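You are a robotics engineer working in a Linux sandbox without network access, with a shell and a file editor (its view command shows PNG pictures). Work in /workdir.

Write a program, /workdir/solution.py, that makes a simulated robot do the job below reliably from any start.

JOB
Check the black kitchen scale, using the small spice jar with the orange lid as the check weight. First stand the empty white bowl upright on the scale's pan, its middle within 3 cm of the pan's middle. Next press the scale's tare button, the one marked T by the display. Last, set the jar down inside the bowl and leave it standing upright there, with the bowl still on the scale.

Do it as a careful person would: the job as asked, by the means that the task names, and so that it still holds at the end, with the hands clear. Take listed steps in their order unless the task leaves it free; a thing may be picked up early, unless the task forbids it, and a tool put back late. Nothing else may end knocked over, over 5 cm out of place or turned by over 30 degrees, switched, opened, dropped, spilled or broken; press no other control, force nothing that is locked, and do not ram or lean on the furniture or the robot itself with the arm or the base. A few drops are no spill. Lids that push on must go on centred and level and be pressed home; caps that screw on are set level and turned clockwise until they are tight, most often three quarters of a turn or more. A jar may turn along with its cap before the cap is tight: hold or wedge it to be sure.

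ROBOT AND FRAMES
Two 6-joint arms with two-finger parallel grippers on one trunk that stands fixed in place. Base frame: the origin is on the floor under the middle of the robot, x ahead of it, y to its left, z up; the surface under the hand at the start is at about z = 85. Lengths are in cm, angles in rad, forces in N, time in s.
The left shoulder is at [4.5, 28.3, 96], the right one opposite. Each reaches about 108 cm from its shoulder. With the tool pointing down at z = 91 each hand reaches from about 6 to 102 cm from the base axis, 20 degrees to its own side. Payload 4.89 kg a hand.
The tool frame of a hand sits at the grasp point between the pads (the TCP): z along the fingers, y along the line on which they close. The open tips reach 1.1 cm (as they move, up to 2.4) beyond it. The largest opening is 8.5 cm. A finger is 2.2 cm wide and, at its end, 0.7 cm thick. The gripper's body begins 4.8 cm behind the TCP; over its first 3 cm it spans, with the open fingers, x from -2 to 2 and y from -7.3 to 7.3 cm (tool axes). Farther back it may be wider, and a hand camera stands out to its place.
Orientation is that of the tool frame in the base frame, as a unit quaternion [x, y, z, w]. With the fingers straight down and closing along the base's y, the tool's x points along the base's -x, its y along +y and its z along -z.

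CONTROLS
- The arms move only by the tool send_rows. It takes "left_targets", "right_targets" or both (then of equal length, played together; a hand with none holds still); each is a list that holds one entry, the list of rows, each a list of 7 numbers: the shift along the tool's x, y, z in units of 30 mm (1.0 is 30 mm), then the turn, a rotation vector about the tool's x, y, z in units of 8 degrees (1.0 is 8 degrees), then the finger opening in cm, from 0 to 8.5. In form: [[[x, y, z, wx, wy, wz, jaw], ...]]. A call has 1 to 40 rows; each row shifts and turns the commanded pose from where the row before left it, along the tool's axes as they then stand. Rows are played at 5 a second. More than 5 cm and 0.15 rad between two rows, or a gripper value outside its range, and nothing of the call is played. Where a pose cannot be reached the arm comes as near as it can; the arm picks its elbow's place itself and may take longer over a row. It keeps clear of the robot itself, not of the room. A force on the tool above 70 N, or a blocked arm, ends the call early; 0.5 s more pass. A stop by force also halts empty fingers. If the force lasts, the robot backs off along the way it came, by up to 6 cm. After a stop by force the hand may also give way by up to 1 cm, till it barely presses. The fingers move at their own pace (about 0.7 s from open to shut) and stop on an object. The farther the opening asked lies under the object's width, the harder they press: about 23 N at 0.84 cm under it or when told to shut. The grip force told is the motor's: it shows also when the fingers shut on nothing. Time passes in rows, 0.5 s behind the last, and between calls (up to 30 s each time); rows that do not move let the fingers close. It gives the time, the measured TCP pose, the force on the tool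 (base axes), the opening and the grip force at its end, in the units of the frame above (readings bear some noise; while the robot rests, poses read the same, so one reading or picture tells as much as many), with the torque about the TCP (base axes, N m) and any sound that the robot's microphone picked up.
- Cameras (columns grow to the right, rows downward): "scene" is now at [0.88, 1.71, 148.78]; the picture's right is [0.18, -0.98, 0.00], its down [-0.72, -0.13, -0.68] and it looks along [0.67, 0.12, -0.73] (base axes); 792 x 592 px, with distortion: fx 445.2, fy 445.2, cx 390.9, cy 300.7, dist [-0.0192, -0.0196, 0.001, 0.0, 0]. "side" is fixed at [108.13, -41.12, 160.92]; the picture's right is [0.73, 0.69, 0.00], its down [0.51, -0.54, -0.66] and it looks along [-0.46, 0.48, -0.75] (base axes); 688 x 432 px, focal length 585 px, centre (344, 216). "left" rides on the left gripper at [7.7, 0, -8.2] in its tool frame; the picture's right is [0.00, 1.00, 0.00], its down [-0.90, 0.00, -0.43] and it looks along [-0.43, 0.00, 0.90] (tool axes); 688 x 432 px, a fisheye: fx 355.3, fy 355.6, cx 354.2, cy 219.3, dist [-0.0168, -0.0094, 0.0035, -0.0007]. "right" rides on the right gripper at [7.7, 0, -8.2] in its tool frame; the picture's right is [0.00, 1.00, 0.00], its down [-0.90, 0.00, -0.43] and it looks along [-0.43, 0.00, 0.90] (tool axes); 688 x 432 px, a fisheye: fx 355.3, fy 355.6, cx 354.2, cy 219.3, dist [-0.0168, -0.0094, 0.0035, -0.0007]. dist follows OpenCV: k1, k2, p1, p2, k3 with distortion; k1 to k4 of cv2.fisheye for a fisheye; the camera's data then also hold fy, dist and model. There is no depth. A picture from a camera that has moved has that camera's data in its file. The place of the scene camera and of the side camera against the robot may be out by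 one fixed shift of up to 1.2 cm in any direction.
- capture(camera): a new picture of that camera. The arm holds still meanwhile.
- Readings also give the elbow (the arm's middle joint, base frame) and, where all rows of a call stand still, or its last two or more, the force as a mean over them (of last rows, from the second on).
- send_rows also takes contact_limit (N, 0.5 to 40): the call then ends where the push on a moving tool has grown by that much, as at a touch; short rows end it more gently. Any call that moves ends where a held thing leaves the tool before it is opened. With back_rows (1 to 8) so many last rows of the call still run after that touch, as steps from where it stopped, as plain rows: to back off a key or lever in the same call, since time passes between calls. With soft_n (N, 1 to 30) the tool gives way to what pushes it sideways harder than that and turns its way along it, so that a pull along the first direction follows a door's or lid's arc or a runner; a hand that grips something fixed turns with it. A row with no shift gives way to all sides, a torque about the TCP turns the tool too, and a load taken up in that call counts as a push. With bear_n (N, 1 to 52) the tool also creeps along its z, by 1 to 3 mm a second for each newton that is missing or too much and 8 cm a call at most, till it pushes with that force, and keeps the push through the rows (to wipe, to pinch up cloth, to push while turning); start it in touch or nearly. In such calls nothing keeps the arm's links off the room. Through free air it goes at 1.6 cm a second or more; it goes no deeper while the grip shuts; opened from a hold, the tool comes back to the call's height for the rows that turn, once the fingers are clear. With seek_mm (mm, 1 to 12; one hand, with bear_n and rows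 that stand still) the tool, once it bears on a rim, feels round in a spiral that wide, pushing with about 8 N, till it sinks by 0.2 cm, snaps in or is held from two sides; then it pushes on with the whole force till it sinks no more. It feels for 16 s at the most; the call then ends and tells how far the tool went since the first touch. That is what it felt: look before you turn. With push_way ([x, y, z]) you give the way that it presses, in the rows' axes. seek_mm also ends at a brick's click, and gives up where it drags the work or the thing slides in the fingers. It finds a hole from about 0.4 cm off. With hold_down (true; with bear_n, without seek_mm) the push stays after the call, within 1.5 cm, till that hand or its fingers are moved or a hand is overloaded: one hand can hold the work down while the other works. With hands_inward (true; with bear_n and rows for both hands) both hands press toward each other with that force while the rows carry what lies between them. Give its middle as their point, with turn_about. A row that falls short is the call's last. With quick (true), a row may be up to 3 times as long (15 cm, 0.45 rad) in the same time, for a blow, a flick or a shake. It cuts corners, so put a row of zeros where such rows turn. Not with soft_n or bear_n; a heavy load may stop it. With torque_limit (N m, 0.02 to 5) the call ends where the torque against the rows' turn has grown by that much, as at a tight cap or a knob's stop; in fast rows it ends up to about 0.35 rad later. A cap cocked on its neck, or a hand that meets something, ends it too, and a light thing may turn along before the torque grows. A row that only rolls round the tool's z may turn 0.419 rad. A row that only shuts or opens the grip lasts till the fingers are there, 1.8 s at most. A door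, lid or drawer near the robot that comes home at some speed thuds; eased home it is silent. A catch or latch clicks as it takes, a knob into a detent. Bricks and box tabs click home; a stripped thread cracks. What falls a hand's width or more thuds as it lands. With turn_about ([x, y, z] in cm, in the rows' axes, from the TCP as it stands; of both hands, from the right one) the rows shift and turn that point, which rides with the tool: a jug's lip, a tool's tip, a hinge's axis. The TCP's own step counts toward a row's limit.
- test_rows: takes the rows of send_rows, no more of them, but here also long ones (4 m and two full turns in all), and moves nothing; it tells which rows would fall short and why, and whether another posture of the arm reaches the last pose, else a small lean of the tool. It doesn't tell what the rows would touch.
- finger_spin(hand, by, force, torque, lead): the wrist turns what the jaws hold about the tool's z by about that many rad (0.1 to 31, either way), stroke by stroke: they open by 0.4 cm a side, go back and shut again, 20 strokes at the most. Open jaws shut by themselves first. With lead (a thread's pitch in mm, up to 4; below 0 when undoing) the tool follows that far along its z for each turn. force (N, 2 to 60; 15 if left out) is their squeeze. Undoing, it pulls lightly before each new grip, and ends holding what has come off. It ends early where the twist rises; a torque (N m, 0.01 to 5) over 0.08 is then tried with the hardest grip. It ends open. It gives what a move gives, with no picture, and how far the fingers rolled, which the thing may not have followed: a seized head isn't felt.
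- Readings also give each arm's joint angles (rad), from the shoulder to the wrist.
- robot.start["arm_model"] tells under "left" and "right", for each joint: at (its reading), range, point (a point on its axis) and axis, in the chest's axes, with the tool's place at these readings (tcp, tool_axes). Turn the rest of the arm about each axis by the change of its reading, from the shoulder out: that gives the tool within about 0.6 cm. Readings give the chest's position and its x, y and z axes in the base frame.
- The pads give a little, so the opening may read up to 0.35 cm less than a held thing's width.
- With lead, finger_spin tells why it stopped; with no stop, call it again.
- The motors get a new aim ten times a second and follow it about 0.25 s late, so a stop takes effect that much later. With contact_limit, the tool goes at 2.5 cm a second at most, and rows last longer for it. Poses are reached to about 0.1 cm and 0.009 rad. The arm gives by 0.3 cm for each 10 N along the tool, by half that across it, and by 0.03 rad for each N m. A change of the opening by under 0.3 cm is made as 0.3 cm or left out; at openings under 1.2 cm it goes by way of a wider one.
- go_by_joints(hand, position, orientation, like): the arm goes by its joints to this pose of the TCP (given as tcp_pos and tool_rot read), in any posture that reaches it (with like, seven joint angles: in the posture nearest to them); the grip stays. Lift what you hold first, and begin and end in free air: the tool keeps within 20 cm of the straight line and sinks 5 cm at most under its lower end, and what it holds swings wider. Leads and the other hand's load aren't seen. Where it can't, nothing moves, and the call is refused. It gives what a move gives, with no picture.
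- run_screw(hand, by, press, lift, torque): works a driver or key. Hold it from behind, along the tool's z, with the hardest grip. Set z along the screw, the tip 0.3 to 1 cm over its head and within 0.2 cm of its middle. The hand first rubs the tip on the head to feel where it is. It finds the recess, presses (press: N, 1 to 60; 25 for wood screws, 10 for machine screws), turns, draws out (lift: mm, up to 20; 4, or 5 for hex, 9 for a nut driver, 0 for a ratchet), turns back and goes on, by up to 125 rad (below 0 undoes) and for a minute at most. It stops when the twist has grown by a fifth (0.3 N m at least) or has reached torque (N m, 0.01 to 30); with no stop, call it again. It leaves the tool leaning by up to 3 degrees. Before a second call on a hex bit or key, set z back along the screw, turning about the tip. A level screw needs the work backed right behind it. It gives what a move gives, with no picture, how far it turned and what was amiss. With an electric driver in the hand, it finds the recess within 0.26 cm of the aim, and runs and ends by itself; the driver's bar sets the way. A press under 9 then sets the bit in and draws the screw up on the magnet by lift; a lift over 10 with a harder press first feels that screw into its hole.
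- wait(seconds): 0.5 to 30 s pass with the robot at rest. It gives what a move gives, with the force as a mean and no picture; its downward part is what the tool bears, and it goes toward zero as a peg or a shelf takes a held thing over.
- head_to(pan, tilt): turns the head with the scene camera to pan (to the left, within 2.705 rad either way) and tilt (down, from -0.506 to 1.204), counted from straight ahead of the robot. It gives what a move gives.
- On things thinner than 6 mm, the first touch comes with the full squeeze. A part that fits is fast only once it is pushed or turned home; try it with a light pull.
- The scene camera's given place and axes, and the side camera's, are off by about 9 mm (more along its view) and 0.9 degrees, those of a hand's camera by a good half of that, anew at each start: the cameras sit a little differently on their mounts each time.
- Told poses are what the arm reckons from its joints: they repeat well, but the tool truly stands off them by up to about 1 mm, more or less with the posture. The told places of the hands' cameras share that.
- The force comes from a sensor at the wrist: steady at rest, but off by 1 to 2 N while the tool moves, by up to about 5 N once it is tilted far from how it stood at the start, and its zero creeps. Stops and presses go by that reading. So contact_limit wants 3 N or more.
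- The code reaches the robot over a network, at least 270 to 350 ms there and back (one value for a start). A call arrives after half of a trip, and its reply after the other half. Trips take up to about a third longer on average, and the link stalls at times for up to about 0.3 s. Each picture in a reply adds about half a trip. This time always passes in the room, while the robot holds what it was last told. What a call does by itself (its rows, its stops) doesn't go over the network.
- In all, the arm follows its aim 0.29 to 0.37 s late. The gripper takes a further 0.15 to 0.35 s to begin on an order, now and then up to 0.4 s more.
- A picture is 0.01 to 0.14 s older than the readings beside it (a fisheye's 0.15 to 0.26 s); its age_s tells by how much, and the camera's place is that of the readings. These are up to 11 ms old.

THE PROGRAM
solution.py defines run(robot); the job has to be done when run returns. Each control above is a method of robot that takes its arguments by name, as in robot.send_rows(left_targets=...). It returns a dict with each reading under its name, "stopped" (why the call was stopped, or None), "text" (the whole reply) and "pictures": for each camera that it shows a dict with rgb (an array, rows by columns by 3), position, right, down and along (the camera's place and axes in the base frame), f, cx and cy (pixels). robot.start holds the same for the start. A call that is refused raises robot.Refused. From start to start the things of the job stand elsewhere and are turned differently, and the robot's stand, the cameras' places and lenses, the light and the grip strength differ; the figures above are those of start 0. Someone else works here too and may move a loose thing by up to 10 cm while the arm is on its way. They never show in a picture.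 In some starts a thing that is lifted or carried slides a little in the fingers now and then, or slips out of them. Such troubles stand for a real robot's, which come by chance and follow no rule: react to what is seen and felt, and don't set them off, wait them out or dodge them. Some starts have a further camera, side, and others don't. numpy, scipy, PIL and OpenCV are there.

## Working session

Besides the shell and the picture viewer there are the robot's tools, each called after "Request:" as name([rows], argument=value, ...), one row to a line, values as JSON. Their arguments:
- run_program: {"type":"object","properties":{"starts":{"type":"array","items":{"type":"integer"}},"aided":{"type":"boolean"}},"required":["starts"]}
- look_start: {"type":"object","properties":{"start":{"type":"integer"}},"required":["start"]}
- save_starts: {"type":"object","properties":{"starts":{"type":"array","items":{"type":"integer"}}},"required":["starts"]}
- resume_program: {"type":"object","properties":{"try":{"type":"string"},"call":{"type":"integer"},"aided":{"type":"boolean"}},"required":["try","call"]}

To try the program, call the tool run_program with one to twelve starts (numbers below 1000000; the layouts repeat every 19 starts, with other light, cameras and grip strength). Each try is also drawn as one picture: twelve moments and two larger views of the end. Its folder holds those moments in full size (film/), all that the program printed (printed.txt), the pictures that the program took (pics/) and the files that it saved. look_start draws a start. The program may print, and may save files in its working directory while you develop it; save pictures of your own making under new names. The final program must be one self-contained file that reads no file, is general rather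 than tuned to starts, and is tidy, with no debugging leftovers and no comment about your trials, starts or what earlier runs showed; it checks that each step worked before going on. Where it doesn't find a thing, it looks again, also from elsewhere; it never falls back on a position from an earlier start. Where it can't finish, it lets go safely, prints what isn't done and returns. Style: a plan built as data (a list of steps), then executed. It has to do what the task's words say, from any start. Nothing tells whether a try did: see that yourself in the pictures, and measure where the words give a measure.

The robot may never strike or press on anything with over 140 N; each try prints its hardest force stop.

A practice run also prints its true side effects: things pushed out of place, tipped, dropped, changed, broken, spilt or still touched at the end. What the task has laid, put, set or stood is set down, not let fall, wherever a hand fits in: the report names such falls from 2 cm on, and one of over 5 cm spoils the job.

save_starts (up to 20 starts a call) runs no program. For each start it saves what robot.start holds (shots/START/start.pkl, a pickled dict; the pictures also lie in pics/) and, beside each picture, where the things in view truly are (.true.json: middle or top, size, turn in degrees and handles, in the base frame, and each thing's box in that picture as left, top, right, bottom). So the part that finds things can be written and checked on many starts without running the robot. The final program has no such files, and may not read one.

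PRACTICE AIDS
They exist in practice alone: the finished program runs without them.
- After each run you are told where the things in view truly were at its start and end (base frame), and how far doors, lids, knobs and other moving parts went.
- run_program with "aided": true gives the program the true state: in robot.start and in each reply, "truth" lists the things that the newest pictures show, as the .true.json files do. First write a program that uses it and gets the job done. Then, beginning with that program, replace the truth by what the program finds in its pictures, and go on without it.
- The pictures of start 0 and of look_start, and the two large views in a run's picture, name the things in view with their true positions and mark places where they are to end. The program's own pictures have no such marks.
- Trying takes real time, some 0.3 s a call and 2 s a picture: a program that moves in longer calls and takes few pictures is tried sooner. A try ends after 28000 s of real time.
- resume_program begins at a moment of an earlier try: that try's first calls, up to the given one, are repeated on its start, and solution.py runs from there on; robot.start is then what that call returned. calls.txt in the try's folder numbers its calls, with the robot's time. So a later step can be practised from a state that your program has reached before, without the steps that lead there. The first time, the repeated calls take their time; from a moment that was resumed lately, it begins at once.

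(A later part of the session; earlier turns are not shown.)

View /workdir/runs/005_start2/film.png

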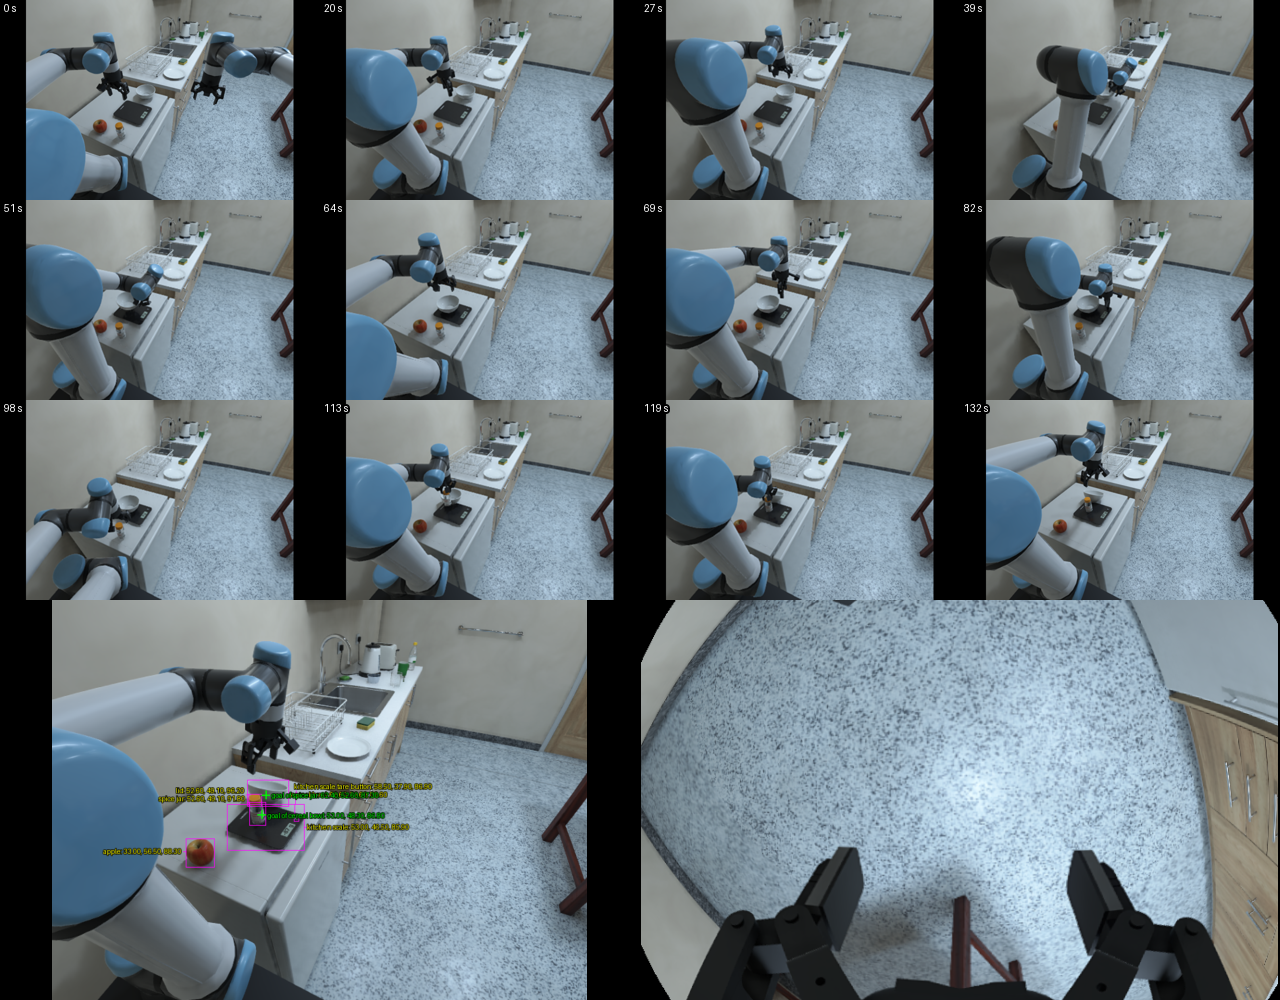

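```bash
cd /workdir/dev && wc -l *.py && cat mk.sh && cat p0_head.py && cat p1_vision.py
```

```text
    35 base.py
    23 cam.py
    38 exp1.py
   957 final.py
     9 m.py
    60 p0_head.py
   282 p1_vision.py
   165 p2_arm.py
   450 p3_job.py
    63 p9_dev.py
    19 sheet.py
    12 sheet2.py
    11 t.py
     9 t2.py
    25 tp.py
    24 tv.py
  2182 total
cd /workdir/dev; cat p0_head.py p1_vision.py p2_arm.py p3_job.py > final.py
if [ "$1" = final ]; then cp final.py ../solution.py; else cat final.py p9_dev.py $1 > ../solution.py; fi
python3 -m py_compile ../solution.py
"""Check the kitchen scale: bowl onto the pan, press tare, spice jar into the bowl.

Lengths are in cm, angles in rad, forces in N; places are in the robot's base frame.
"""
from collections import namedtuple

import cv2
import numpy as np
from scipy.optimize import least_squares
from scipy.spatial.transform import Rotation

TOP_Z = 85.0
UP = np.array([0.0, 0.0, 1.0])

# The scale, in its own frame: x along the display, y from the display towards the back.
SCALE_HALF, SCALE_CORNER, SCALE_HEIGHT = (8.5, 11.0), 1.9, 1.8
PAN, BUTTON, DISPLAY, DISPLAY_HALF = (0.0, 1.8), (5.5, -8.6), (0.0, -8.6), (3.05, 1.24)
PAN_Z = TOP_Z + SCALE_HEIGHT
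BUTTON_Z = PAN_Z + 0.3

BOWL_RADIUS, BOWL_HEIGHT, BOWL_WALL_LEAN = 7.4, 6.8, 0.46
BOWL_FLOOR_RADIUS, BOWL_FLOOR_HEIGHT = 3.55, 0.8
JAR_RADIUS, JAR_HEIGHT, LID_RADIUS, LID_HEIGHT = 2.15, 10.3, 1.95, 1.8
LID_MIDDLE = JAR_HEIGHT - LID_HEIGHT / 2
FRUIT_RADIUS, FRUIT_HEIGHT = 3.9, 6.8

Found = namedtuple("Found", "pose score")


def heading(angle):
    return np.array([np.cos(angle), np.sin(angle)])


def bearing(vector):
    return float(np.arctan2(vector[1], vector[0]))


def wrap(angle):
    return (angle + np.pi) % (2 * np.pi) - np.pi


def turned(points, angle):
    c, s = np.cos(angle), np.sin(angle)
    return np.asarray(points, float) @ np.array([[c, s], [-s, c]])


def on_scale(scale, points):
    """Points of the scale's frame in the base frame; scale is (x, y, yaw)."""
    return turned(points, scale[2]) + scale[:2]


def at_height(points, z):
    points = np.asarray(points, float)
    return np.concatenate([points, np.broadcast_to(z, points.shape[:-1])[..., None]], -1)


def distance(a, b):
    """The distance between two places, seen from above."""
    return float(np.hypot(a[0] - b[0], a[1] - b[1]))


# ---------------------------------------------------------------- seeing

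class View:
    """A picture with its camera; mount is the camera's own error (shift, rotation vector)."""

    def __init__(self, picture, mount=np.zeros(6)):
        self.picture = picture
        told = np.column_stack([picture["right"], picture["down"], picture["along"]])
        self.position = np.asarray(picture["position"], float) + told @ mount[:3]
        self.axes = told @ Rotation.from_rotvec(mount[3:]).as_matrix()

    def project(self, points):
        """The pixels of points, and which of them lie within the picture."""
        camera = self.picture
        x, y, z = np.moveaxis((points - self.position) @ self.axes, -1, 0)
        k = camera.get("dist")
        k = np.zeros(5) if k is None else np.append(k, np.zeros(5))
        off_axis = np.arctan2(np.hypot(x, y), z)
        if camera.get("model") == "fisheye":
            t = off_axis ** 2
            gain = off_axis * (1 + t * (k[0] + t * (k[1] + t * (k[2] + t * k[3]))))
            gain /= np.hypot(x, y) + 1e-9
            x, y = x * gain, y * gain
        else:
            x, y = x / np.maximum(z, 1e-3), y / np.maximum(z, 1e-3)
            t = np.minimum(x * x + y * y, 4.0)
            gain = 1 + t * (k[0] + t * (k[1] + t * k[4]))
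            x, y = (x * gain + 2 * k[2] * x * y + k[3] * (t + 2 * x * x),
                    y * gain + 2 * k[3] * x * y + k[2] * (t + 2 * y * y))
        u = camera["f"] * x + camera["cx"]
        v = (camera.get("fy") or camera["f"]) * y + camera["cy"]
        rows, columns = camera["rgb"].shape[:2]
        inside = (off_axis < 1.0) & (u > 1) & (u < columns - 2) & (v > 1) & (v < rows - 2)
        return np.stack([u, v], -1), inside

    def sample(self, points):
        """The colours at a two-dimensional array of points, and which of them are in view."""
        pixels, inside = self.project(points)
        pixels = np.clip(pixels, -10, 5000).astype(np.float32)
        colours = cv2.remap(self.picture["rgb"].astype(np.float32), pixels[..., 0], pixels[..., 1],
                            cv2.INTER_LINEAR, borderMode=cv2.BORDER_REPLICATE)
        return colours, inside

    def plan_view(self, centre, reach, z, cell):
        """The level plane at height z seen from above: its places, colours and what is in view."""
        places = square(reach, cell) + np.asarray(centre[:2])
        return (places, *self.sample(at_height(places, z)))

    def slant(self, point):
        """How far the line of sight to a point runs sideways for each cm that it sinks."""
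        return (point[:2] - self.position[:2]) / (self.position[2] - point[2])


def square(reach, cell):
    steps = np.arange(-int(reach / cell), int(reach / cell) + 1) * cell
    return np.stack(np.meshgrid(steps, steps), -1)


def brightness(colours):
    return np.log(colours.mean(-1) + 12.0)


def gradients(colours, inside, blur):
    light = cv2.GaussianBlur(brightness(colours), (0, 0), blur)
    inside = cv2.erode(inside.astype(np.uint8), np.ones((3, 3), np.uint8))
    return [cv2.Sobel(light, cv2.CV_32F, *way, scale=1 / 8) * inside for way in ((1, 0), (0, 1))]


def correlate(image, kernel):
    return cv2.filter2D(image.astype(np.float32), -1, kernel.astype(np.float32),
                        borderType=cv2.BORDER_CONSTANT)


def peak(scores, places, centre, reach):
    scores = np.where(np.linalg.norm(places - centre[:2], axis=-1) <= reach, scores, -1.0)
    best = np.unravel_index(np.argmax(scores), scores.shape)
    return Found(places[best], float(scores[best]))


def scale_outline():
    """Points on the scale's edge and on its display's, with normals from dark to light."""
    points, normals = [], []
    for quarter in range(4):
        normal = np.round(heading(quarter * np.pi / 2))
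        along = turned(normal, np.pi / 2)
        for half, corner, middle, sign in ((SCALE_HALF, SCALE_CORNER, (0, 0), 1),
                                           (DISPLAY_HALF, 0.3, DISPLAY, -1)):
            length = abs(along @ half) - corner
            for s in np.linspace(-length, length, int(length * (3 if sign > 0 else 6))):
                points.append(middle + normal * half + along * s)
                normals.append(sign * normal)
    return np.array(points), np.array(normals)


OUTLINE, OUTLINE_NORMALS = scale_outline()
ON_DISPLAY = np.all(np.abs(OUTLINE - DISPLAY) < np.add(DISPLAY_HALF, 0.1), axis=1)


def search_scale(view, centre, reach):
    """The place and turn where a dark slab with a light display fits the picture best."""
    cell, margin = 0.6, 14.4
    places, colours, inside = view.plan_view(centre, reach + margin, PAN_Z, cell)
    dx, dy = gradients(colours, inside, 1.0)
    strength = np.hypot(dx, dy) + 0.06
    middle = int(round(margin / cell))
    best = Found(None, -1.0)
    for yaw in np.radians(np.arange(-180, 180, 5)):
        kernel = np.zeros((2 * middle + 1, 2 * middle + 1, 2))
        column, row = np.round(turned(OUTLINE, yaw) / cell).astype(int).T + middle
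        np.add.at(kernel, (row, column), turned(OUTLINE_NORMALS, yaw) / len(OUTLINE))
        scores = correlate(dx / strength, kernel[..., 0]) + correlate(dy / strength, kernel[..., 1])
        place, score = peak(scores, places, centre, reach)
        if score > best.score:
            best = Found(np.append(place, yaw), score)
    return best


def trace(view, points, normals, z, width):
    """Along each normal: where the picture brightens most steeply, and by how much per cm."""
    steps = np.linspace(-width, width, 41)
    spacing = steps[1] - steps[0]
    lines = points[:, None] + normals[:, None] * steps[:, None]
    sideways = turned(normals, np.pi / 2)[:, None]
    samples = [view.sample(at_height(lines + sideways * s, z)) for s in (-0.15, 0.0, 0.15)]
    light = np.mean([colours.mean(-1) for colours, _ in samples], 0)
    light = cv2.GaussianBlur(light, (0, 1), max(0.06 / spacing, 0.7))
    rise = np.gradient(light, spacing, axis=1) / (light.mean(1, keepdims=True) + 12.0)
    best = np.argmax(rise, 1)
    each = np.arange(len(points))
    usable = samples[1][1].all(1) & (best > 1) & (best < len(steps) - 2)
    return lines[each, best], np.where(usable, rise[each, best], 0.0)


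def scale_edges(view, scale, width):
    """The outline points that show as clear edges, and the lines of sight to these edges."""
    points, normals = on_scale(scale, OUTLINE), turned(OUTLINE_NORMALS, scale[2])
    edges, rise = trace(view, points, normals, PAN_Z, width)
    side_shows = np.sum((view.position[:2] - points) * normals, 1) > 1.5
    keep = (rise > 0.8) & (ON_DISPLAY | ~side_shows)
    return keep, (at_height(edges[keep], PAN_Z) - view.position) @ view.axes


def edge_misfit(view, scale, keep, rays):
    rays = rays @ view.axes.T
    seen = view.position + rays * ((PAN_Z - view.position[2]) / rays[:, 2:])
    off = seen[:, :2] - on_scale(scale, OUTLINE[keep])
    return np.sum(off * turned(OUTLINE_NORMALS[keep], scale[2]), 1)


def fit_scale(view, scale):
    """Refines the scale's pose on its edges; the score is the share of them that fits."""
    for width in (1.2, 0.6):
        keep, rays = scale_edges(view, scale, width)
        if keep.sum() < 25:
            return Found(scale, 0.0)
        fit = least_squares(lambda pose: edge_misfit(view, pose, keep, rays), scale,
                            loss="cauchy", f_scale=width / 4)
        scale = fit.x
    return Found(scale, float(np.sum(np.abs(fit.fun) < 0.3) / len(OUTLINE)))


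def fit_mount(pictures, scales):
    """A hand camera's own error, from pictures of the scale taken with the hand turned."""
    mount, scale = np.zeros(6), scales[-1]
    spread = np.array([0.4, 0.4, 0.4, 0.007, 0.007, 0.007])
    for width in (0.7, 0.4):
        edges = [scale_edges(View(picture, mount), pose, width)
                 for picture, pose in zip(pictures, scales)]

        def misfit(x):
            parts = [edge_misfit(View(picture, x[3:] * spread), x[:3], *found) / 0.1
                     for picture, found in zip(pictures, edges)]
            return np.concatenate(parts + [x[3:]])

        fit = least_squares(misfit, np.append(scale, mount / spread), loss="soft_l1")
        scale, mount = fit.x[:3], fit.x[3:] * spread
        scales = [scale] * len(pictures)
    return mount, scale, float(np.median(np.abs(fit.fun)) * 0.1)


def ring_scores(view, centre, reach, z, radius, cell):
    """For each middle: how well the picture's lines follow a level ring around it."""
    places, colours, inside = view.plan_view(centre, reach + radius + 1, z, cell)
    dx, dy = gradients(colours, inside, 0.7)
    xx, yy, xy = (cv2.GaussianBlur(v, (0, 0), 0.7) for v in (dx * dx, dy * dy, dx * dy))
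    strength = xx + yy + 0.012 ** 2
    offsets = square(radius + 1, cell)
    ring = np.exp(-0.5 * ((np.linalg.norm(offsets, axis=-1) - radius) / (0.7 * cell)) ** 2)
    ring /= ring.sum()
    twice = 2 * np.arctan2(offsets[..., 1], offsets[..., 0])
    scores = correlate((xx - yy) / strength, ring * np.cos(twice))
    return scores + correlate(2 * xy / strength, ring * np.sin(twice)), places


def search_bowl(view, centre, reach, base_z):
    """The best place for the rim of a bowl that stands upright at height base_z."""
    cell = 0.3 if reach > 15 else 0.2
    scores, places = ring_scores(view, centre, reach, base_z + BOWL_HEIGHT, BOWL_RADIUS - 0.15, cell)
    return peak(scores, places, centre, reach)


def fit_bowl(view, middle, base_z):
    """Refines the rim's middle; gives (x, y, radius) and the share of the rim that fits."""
    outward = heading(np.linspace(0, 2 * np.pi, 90, endpoint=False)).T
    rim = np.append(middle, BOWL_RADIUS)
    for width in (0.8, 0.4):
        edges, rise = trace(view, rim[:2] + outward * rim[2], -outward, base_z + BOWL_HEIGHT, width)
        edges = edges[rise > 0.12]
        if len(edges) < 15:
            return Found(rim, 0.0)
        fit = least_squares(lambda x: np.append(np.linalg.norm(edges - x[:2], axis=1) - x[2],
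                                                x[2] - BOWL_RADIUS),
                            rim, loss="cauchy", f_scale=width / 4)
        rim = fit.x
    return Found(rim, float(np.sum(np.abs(fit.fun[:-1]) < 0.15) / len(outward)))


def hue_and_saturation(view, colours):
    """Hue in degrees about red, and saturation, with the picture's colour cast taken out."""
    pixels = view.picture["rgb"][::4, ::4].reshape(-1, 3).astype(np.float32)
    light = pixels.mean(1)
    white = np.median(pixels[light >= np.percentile(light, 75)], 0)
    hsv = cv2.cvtColor((colours * (white.mean() / white) / 255).astype(np.float32), cv2.COLOR_RGB2HSV)
    return (hsv[..., 0] + 180) % 360 - 180, hsv[..., 1] * (hsv[..., 2] > 0.12)


def spot_scores(marked, others, radius, cell):
    """High where a spot of this radius is marked and few of the others lie round it."""
    out = np.linalg.norm(square(radius * 2, cell), axis=-1) / radius
    spot, around = out < 0.95, (out > 1.45) & (out < 2.0)
    return correlate(marked, spot / spot.sum()) - correlate(others, around / around.sum())


def search_lid(view, centre, reach, z):
    """The orange lid, taken to lie at height z: (x, y, seen size over expected size)."""
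    cell = 0.3 if reach > 15 else 0.1
    places, colours, inside = view.plan_view(centre, reach + 5, z, cell)
    hue, saturation = hue_and_saturation(view, colours)
    orange = inside & (hue > 21) & (hue < 46)
    warm = inside & (hue > -20) & (hue < 60) & (saturation > 0.35)
    scores = spot_scores(orange * np.clip((saturation - 0.1) / 0.35, 0, 1), warm, LID_RADIUS, cell)
    place, score = peak(scores, places, centre, reach)
    near = np.linalg.norm(places - place, axis=-1)
    least = max(0.25, 0.5 * np.percentile(saturation[near < LID_RADIUS + 0.3], 80))
    count, labels, stats, _ = cv2.connectedComponentsWithStats(
        (orange & (saturation > least) & (near < 4.5)).astype(np.uint8), connectivity=4)
    if count < 2:
        return Found(np.append(place, 0.0), 0.0)
    blob = places[labels == 1 + np.argmax(stats[1:, cv2.CC_STAT_AREA])]
    moments = cv2.moments(cv2.convexHull(blob.astype(np.float32)))
    if moments["m00"] < 1:
        return Found(np.append(place, 0.0), 0.0)
    place = np.array([moments["m10"], moments["m01"]]) / moments["m00"]
    slant = np.linalg.norm(view.slant(at_height(place, z)))
    size = moments["m00"] / (np.pi * LID_RADIUS ** 2 + 2 * LID_RADIUS * LID_HEIGHT * slant)
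    return Found(np.append(place, size), score)


def search_fruit(view, centre, reach):
    """A red fruit on the top: nothing to handle, only to keep clear of."""
    cell = 0.4
    places, colours, inside = view.plan_view(centre, reach + 8, TOP_Z + FRUIT_HEIGHT / 2, cell)
    hue, saturation = hue_and_saturation(view, colours)
    red = inside * (saturation > 0.4) * np.where(np.abs(hue) < 21, 1.0, 0.5 * (np.abs(hue) < 60))
    return peak(spot_scores(red, red, FRUIT_RADIUS, cell), places, centre, reach)


def display_text_width(view, scale):
    """How wide the display's text is, or None where it cannot be read."""
    cell = 0.05
    across, up = (np.arange(0.2 - half, half - 0.2, cell) for half in DISPLAY_HALF)
    places = on_scale(scale, np.stack(np.meshgrid(across, up), -1) + DISPLAY)
    colours, inside = view.sample(at_height(places, PAN_Z))
    light = cv2.GaussianBlur(colours.mean(-1), (0, 0), 1.0)
    ground = cv2.morphologyEx(light, cv2.MORPH_CLOSE, np.ones((15, 15), np.uint8))
    ink = (1 - light / (ground + 1.0))[4:-4]
    if not inside.all() or ink.max() < 0.2 or ground.max() > 250 or ground.min() < 0.45 * ground.max():
        return None
    columns = np.flatnonzero(np.sum(ink > 0.45 * ink.max(), 0) >= 3)
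    return float((columns[-1] - columns[0]) * cell) if len(columns) else None
```

```bash
cd /workdir/dev && cat p2_arm.py
```

```text
# ---------------------------------------------------------------- moving

class Trouble(Exception):
    """Something did not go as planned; the step may be tried again."""


class Pose(namedtuple("Pose", "position yaw pitch lean", defaults=(0.0, 0.0))):
    """A hand that points down. Its camera faces the bearing yaw; pitch swings the fingers that
    way, lean swings them along the line on which they close."""

    @property
    def axes(self):
        turn = Rotation.from_euler("ZYX", [self.yaw, -self.pitch, self.lean]).as_matrix()
        return turn * [-1.0, 1.0, -1.0]

    def shifted(self, by):
        return self._replace(position=self.position + by)

    def backed(self, by):
        return self.shifted(-by * self.axes[:, 2])

    def at_least(self, z):
        return self.shifted(UP * max(0.0, z - self.position[2]))

    def towards(self, other, share):
        return Pose(*(a + (b - a) * share for a, b in zip(self, other)))


def spin(axis, angle):
    cross = np.array([[0, -axis[2], axis[1]], [axis[2], 0, -axis[0]], [-axis[1], axis[0], 0]])
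    return np.eye(3) + np.sin(angle) * cross + (1 - np.cos(angle)) * cross @ cross


def hand_spheres(opening):
    """The hand as spheres (x, y, z, radius) in the tool frame."""
    spheres = [(0, 0, -8.7, 4.2), (0, 0, -14, 4.5), (0, 0, -20, 4.5), (7.7, 0, -8.2, 2.8), (-5, 0, -11, 2.8)]
    for side in (-1, 1):
        spheres += [(0, side * (opening / 2 + 0.2), 1.2, 1.1), (0, side * (opening / 2 + 0.7), -1.3, 1.4),
                    (0, side * (opening / 3 + 2.4), -4, 1.8), (0, side * (opening / 8 + 4.2), -6.8, 2.1)]
    return np.array(spheres, float)


class Arm:
    """One arm: its kinematics, its motions and its camera."""

    def __init__(self, robot, hand):
        self.robot, self.hand, self.reading = robot, hand, robot.start
        model = robot.start["arm_model"][hand]
        chest, chest_axes = np.array(robot.start["chest position"]), np.array(robot.start["chest axes"])
        real = np.any(model["axis"], axis=1)
        self.zero, self.range = np.array(model["at"])[real], np.array(model["range"])[real]
        self.points = chest + np.array(model["point"])[real] @ chest_axes
        self.joint_axes = np.array(model["axis"])[real] @ chest_axes
        self.tcp = chest + np.array(model["tcp"]) @ chest_axes
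        self.tool_axes = (np.array(model["tool_axes"]) @ chest_axes).T
        self.base = self.points[0]
        self.jaw = min(self.opening, 8.5)
        self.mount, self.calibrated = np.zeros(6), False
        camera, pose = self.view(), self.pose
        self.camera_place = (camera.position - pose.position) @ pose.axes
        self.camera_axes = pose.axes.T @ camera.axes

    @property
    def opening(self):
        return self.reading[self.hand + "_opening"]

    @property
    def pose(self):
        axes = Rotation.from_quat(self.reading[self.hand + "_tool_rot"]).as_matrix()
        yaw, pitch, lean = Rotation.from_matrix(axes * [-1.0, 1.0, -1.0]).as_euler("ZYX")
        return self.unwound(Pose(np.array(self.reading[self.hand + "_tcp_pos"], float), yaw, -pitch, lean))

    def facing(self, place):
        """The yaw at which the wrist is in the middle of its range with the hand at a place."""
        side_offset = (self.tcp - self.base) @ self.joint_axes[1]
        return bearing(place[:2] - self.base[:2]) - np.arcsin(
            np.clip(side_offset / max(distance(place, self.base), 1.0), -1, 1))

    def unwound(self, pose):
        middle = self.facing(pose.position)
        return pose._replace(yaw=middle + wrap(pose.yaw - middle))

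    def forward(self, joints):
        turn, shift, points, axes = np.eye(3), np.zeros(3), [], []
        for point, axis, angle in zip(self.points, self.joint_axes, joints - self.zero):
            points.append(turn @ point + shift)
            axes.append(turn @ axis)
            turn = turn @ spin(axis, angle)
            shift = points[-1] - turn @ point
        return turn @ self.tcp + shift, turn @ self.tool_axes, np.array(points), np.array(axes)

    def solve(self, pose):
        """Joint angles for a pose and the links as spheres, or None where it is out of reach."""
        joints, goal = self.zero.copy(), pose.axes
        swing = self.facing(pose.position) - self.facing(self.tcp)
        joints[0] += swing * self.joint_axes[0, 2]
        joints[5] = wrap(pose.yaw - self.facing(pose.position)) * self.joint_axes[5, 2]
        for _ in range(14):
            tcp, tool, points, axes = self.forward(joints)
            error = np.append(pose.position - tcp, 30 * Rotation.from_matrix(goal @ tool.T).as_rotvec())
            if np.linalg.norm(error) < 0.05:
                break
            jacobian = np.vstack([np.cross(axes, tcp - points).T, 30 * axes.T])
            step = np.linalg.solve(jacobian.T @ jacobian + np.eye(6), jacobian.T @ error)
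            joints += step / max(1.0, np.abs(step).max() / 0.5)
        else:
            return None
        if np.any(joints < self.range[:, 0] + 0.15) or np.any(joints > self.range[:, 1] - 0.15):
            return None
        links = [(*points[2], 7.5), (*(points[2] + points[3]) / 2, 5.0), (*points[3], 7.0), (*points[4], 6.5)]
        return joints, np.array(links)

    def rows(self, poses, step):
        rows, last = [], self.pose
        for goal in map(self.unwound, poses):
            angle = np.abs(np.subtract(goal[1:], last[1:])).sum()
            length = np.linalg.norm(goal.position - last.position)
            count = max(1, int(np.ceil(max(length / step, angle / min(0.12, 0.05 * step + 0.02)))))
            way = [last.towards(goal, i / count) for i in range(count + 1)]
            for a, b in zip(way, way[1:]):
                turn = Rotation.from_matrix(a.axes.T @ b.axes).as_rotvec(degrees=True)
                rows.append([*((b.position - a.position) @ a.axes / 3.0), *(turn / 8.0), self.jaw])
            last = goal
        return np.array(rows).tolist()

    def send(self, rows, **options):
        """Plays rows; gives the reason why they were stopped, or None."""
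        for first in range(0, len(rows), 40):
            self.reading = self.robot.send_rows(**{self.hand + "_targets": [rows[first:first + 40]]}, **options)
            if self.reading["stopped"]:
                return self.reading["stopped"]
        return None

    def move(self, *poses, step=3.0):
        """Goes through poses in straight lines, by step cm a row."""
        stopped = self.send(self.rows(poses, step))
        if stopped:
            raise Trouble(stopped)
        if np.linalg.norm(self.pose.position - poses[-1].position) > 0.8:
            raise Trouble(f"the {self.hand} hand did not get where it was sent")

    def feel(self, pose, force, step):
        """Goes towards a pose until the push has grown by force; tells whether it was stopped."""
        return bool(self.send(self.rows([pose], step), contact_limit=force))

    def grip(self, jaw):
        self.jaw = jaw
        self.send([[0.0] * 6 + [jaw]] * 3)

    def travel(self, goal, z):
        """Goes to a pose by a way that stays above height z."""
        here = self.pose
        way = [here.at_least(z), goal.at_least(z), goal]
        self.move(*(b for a, b in zip([here] + way, way) if b is goal or a.position is not b.position))

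    def view(self):
        return View(self.robot.capture(camera=self.hand)["pictures"][self.hand], self.mount)

    def viewpoint(self, target, yaw, pitch, span):
        """The pose from which the camera has a target span cm off, a little above the fingers."""
        pose = Pose(np.zeros(3), yaw, pitch)
        sight = self.camera_axes @ [0.0, -np.sin(0.1), np.cos(0.1)]
        return pose.shifted(target - pose.axes @ (self.camera_place + span * sight))
```

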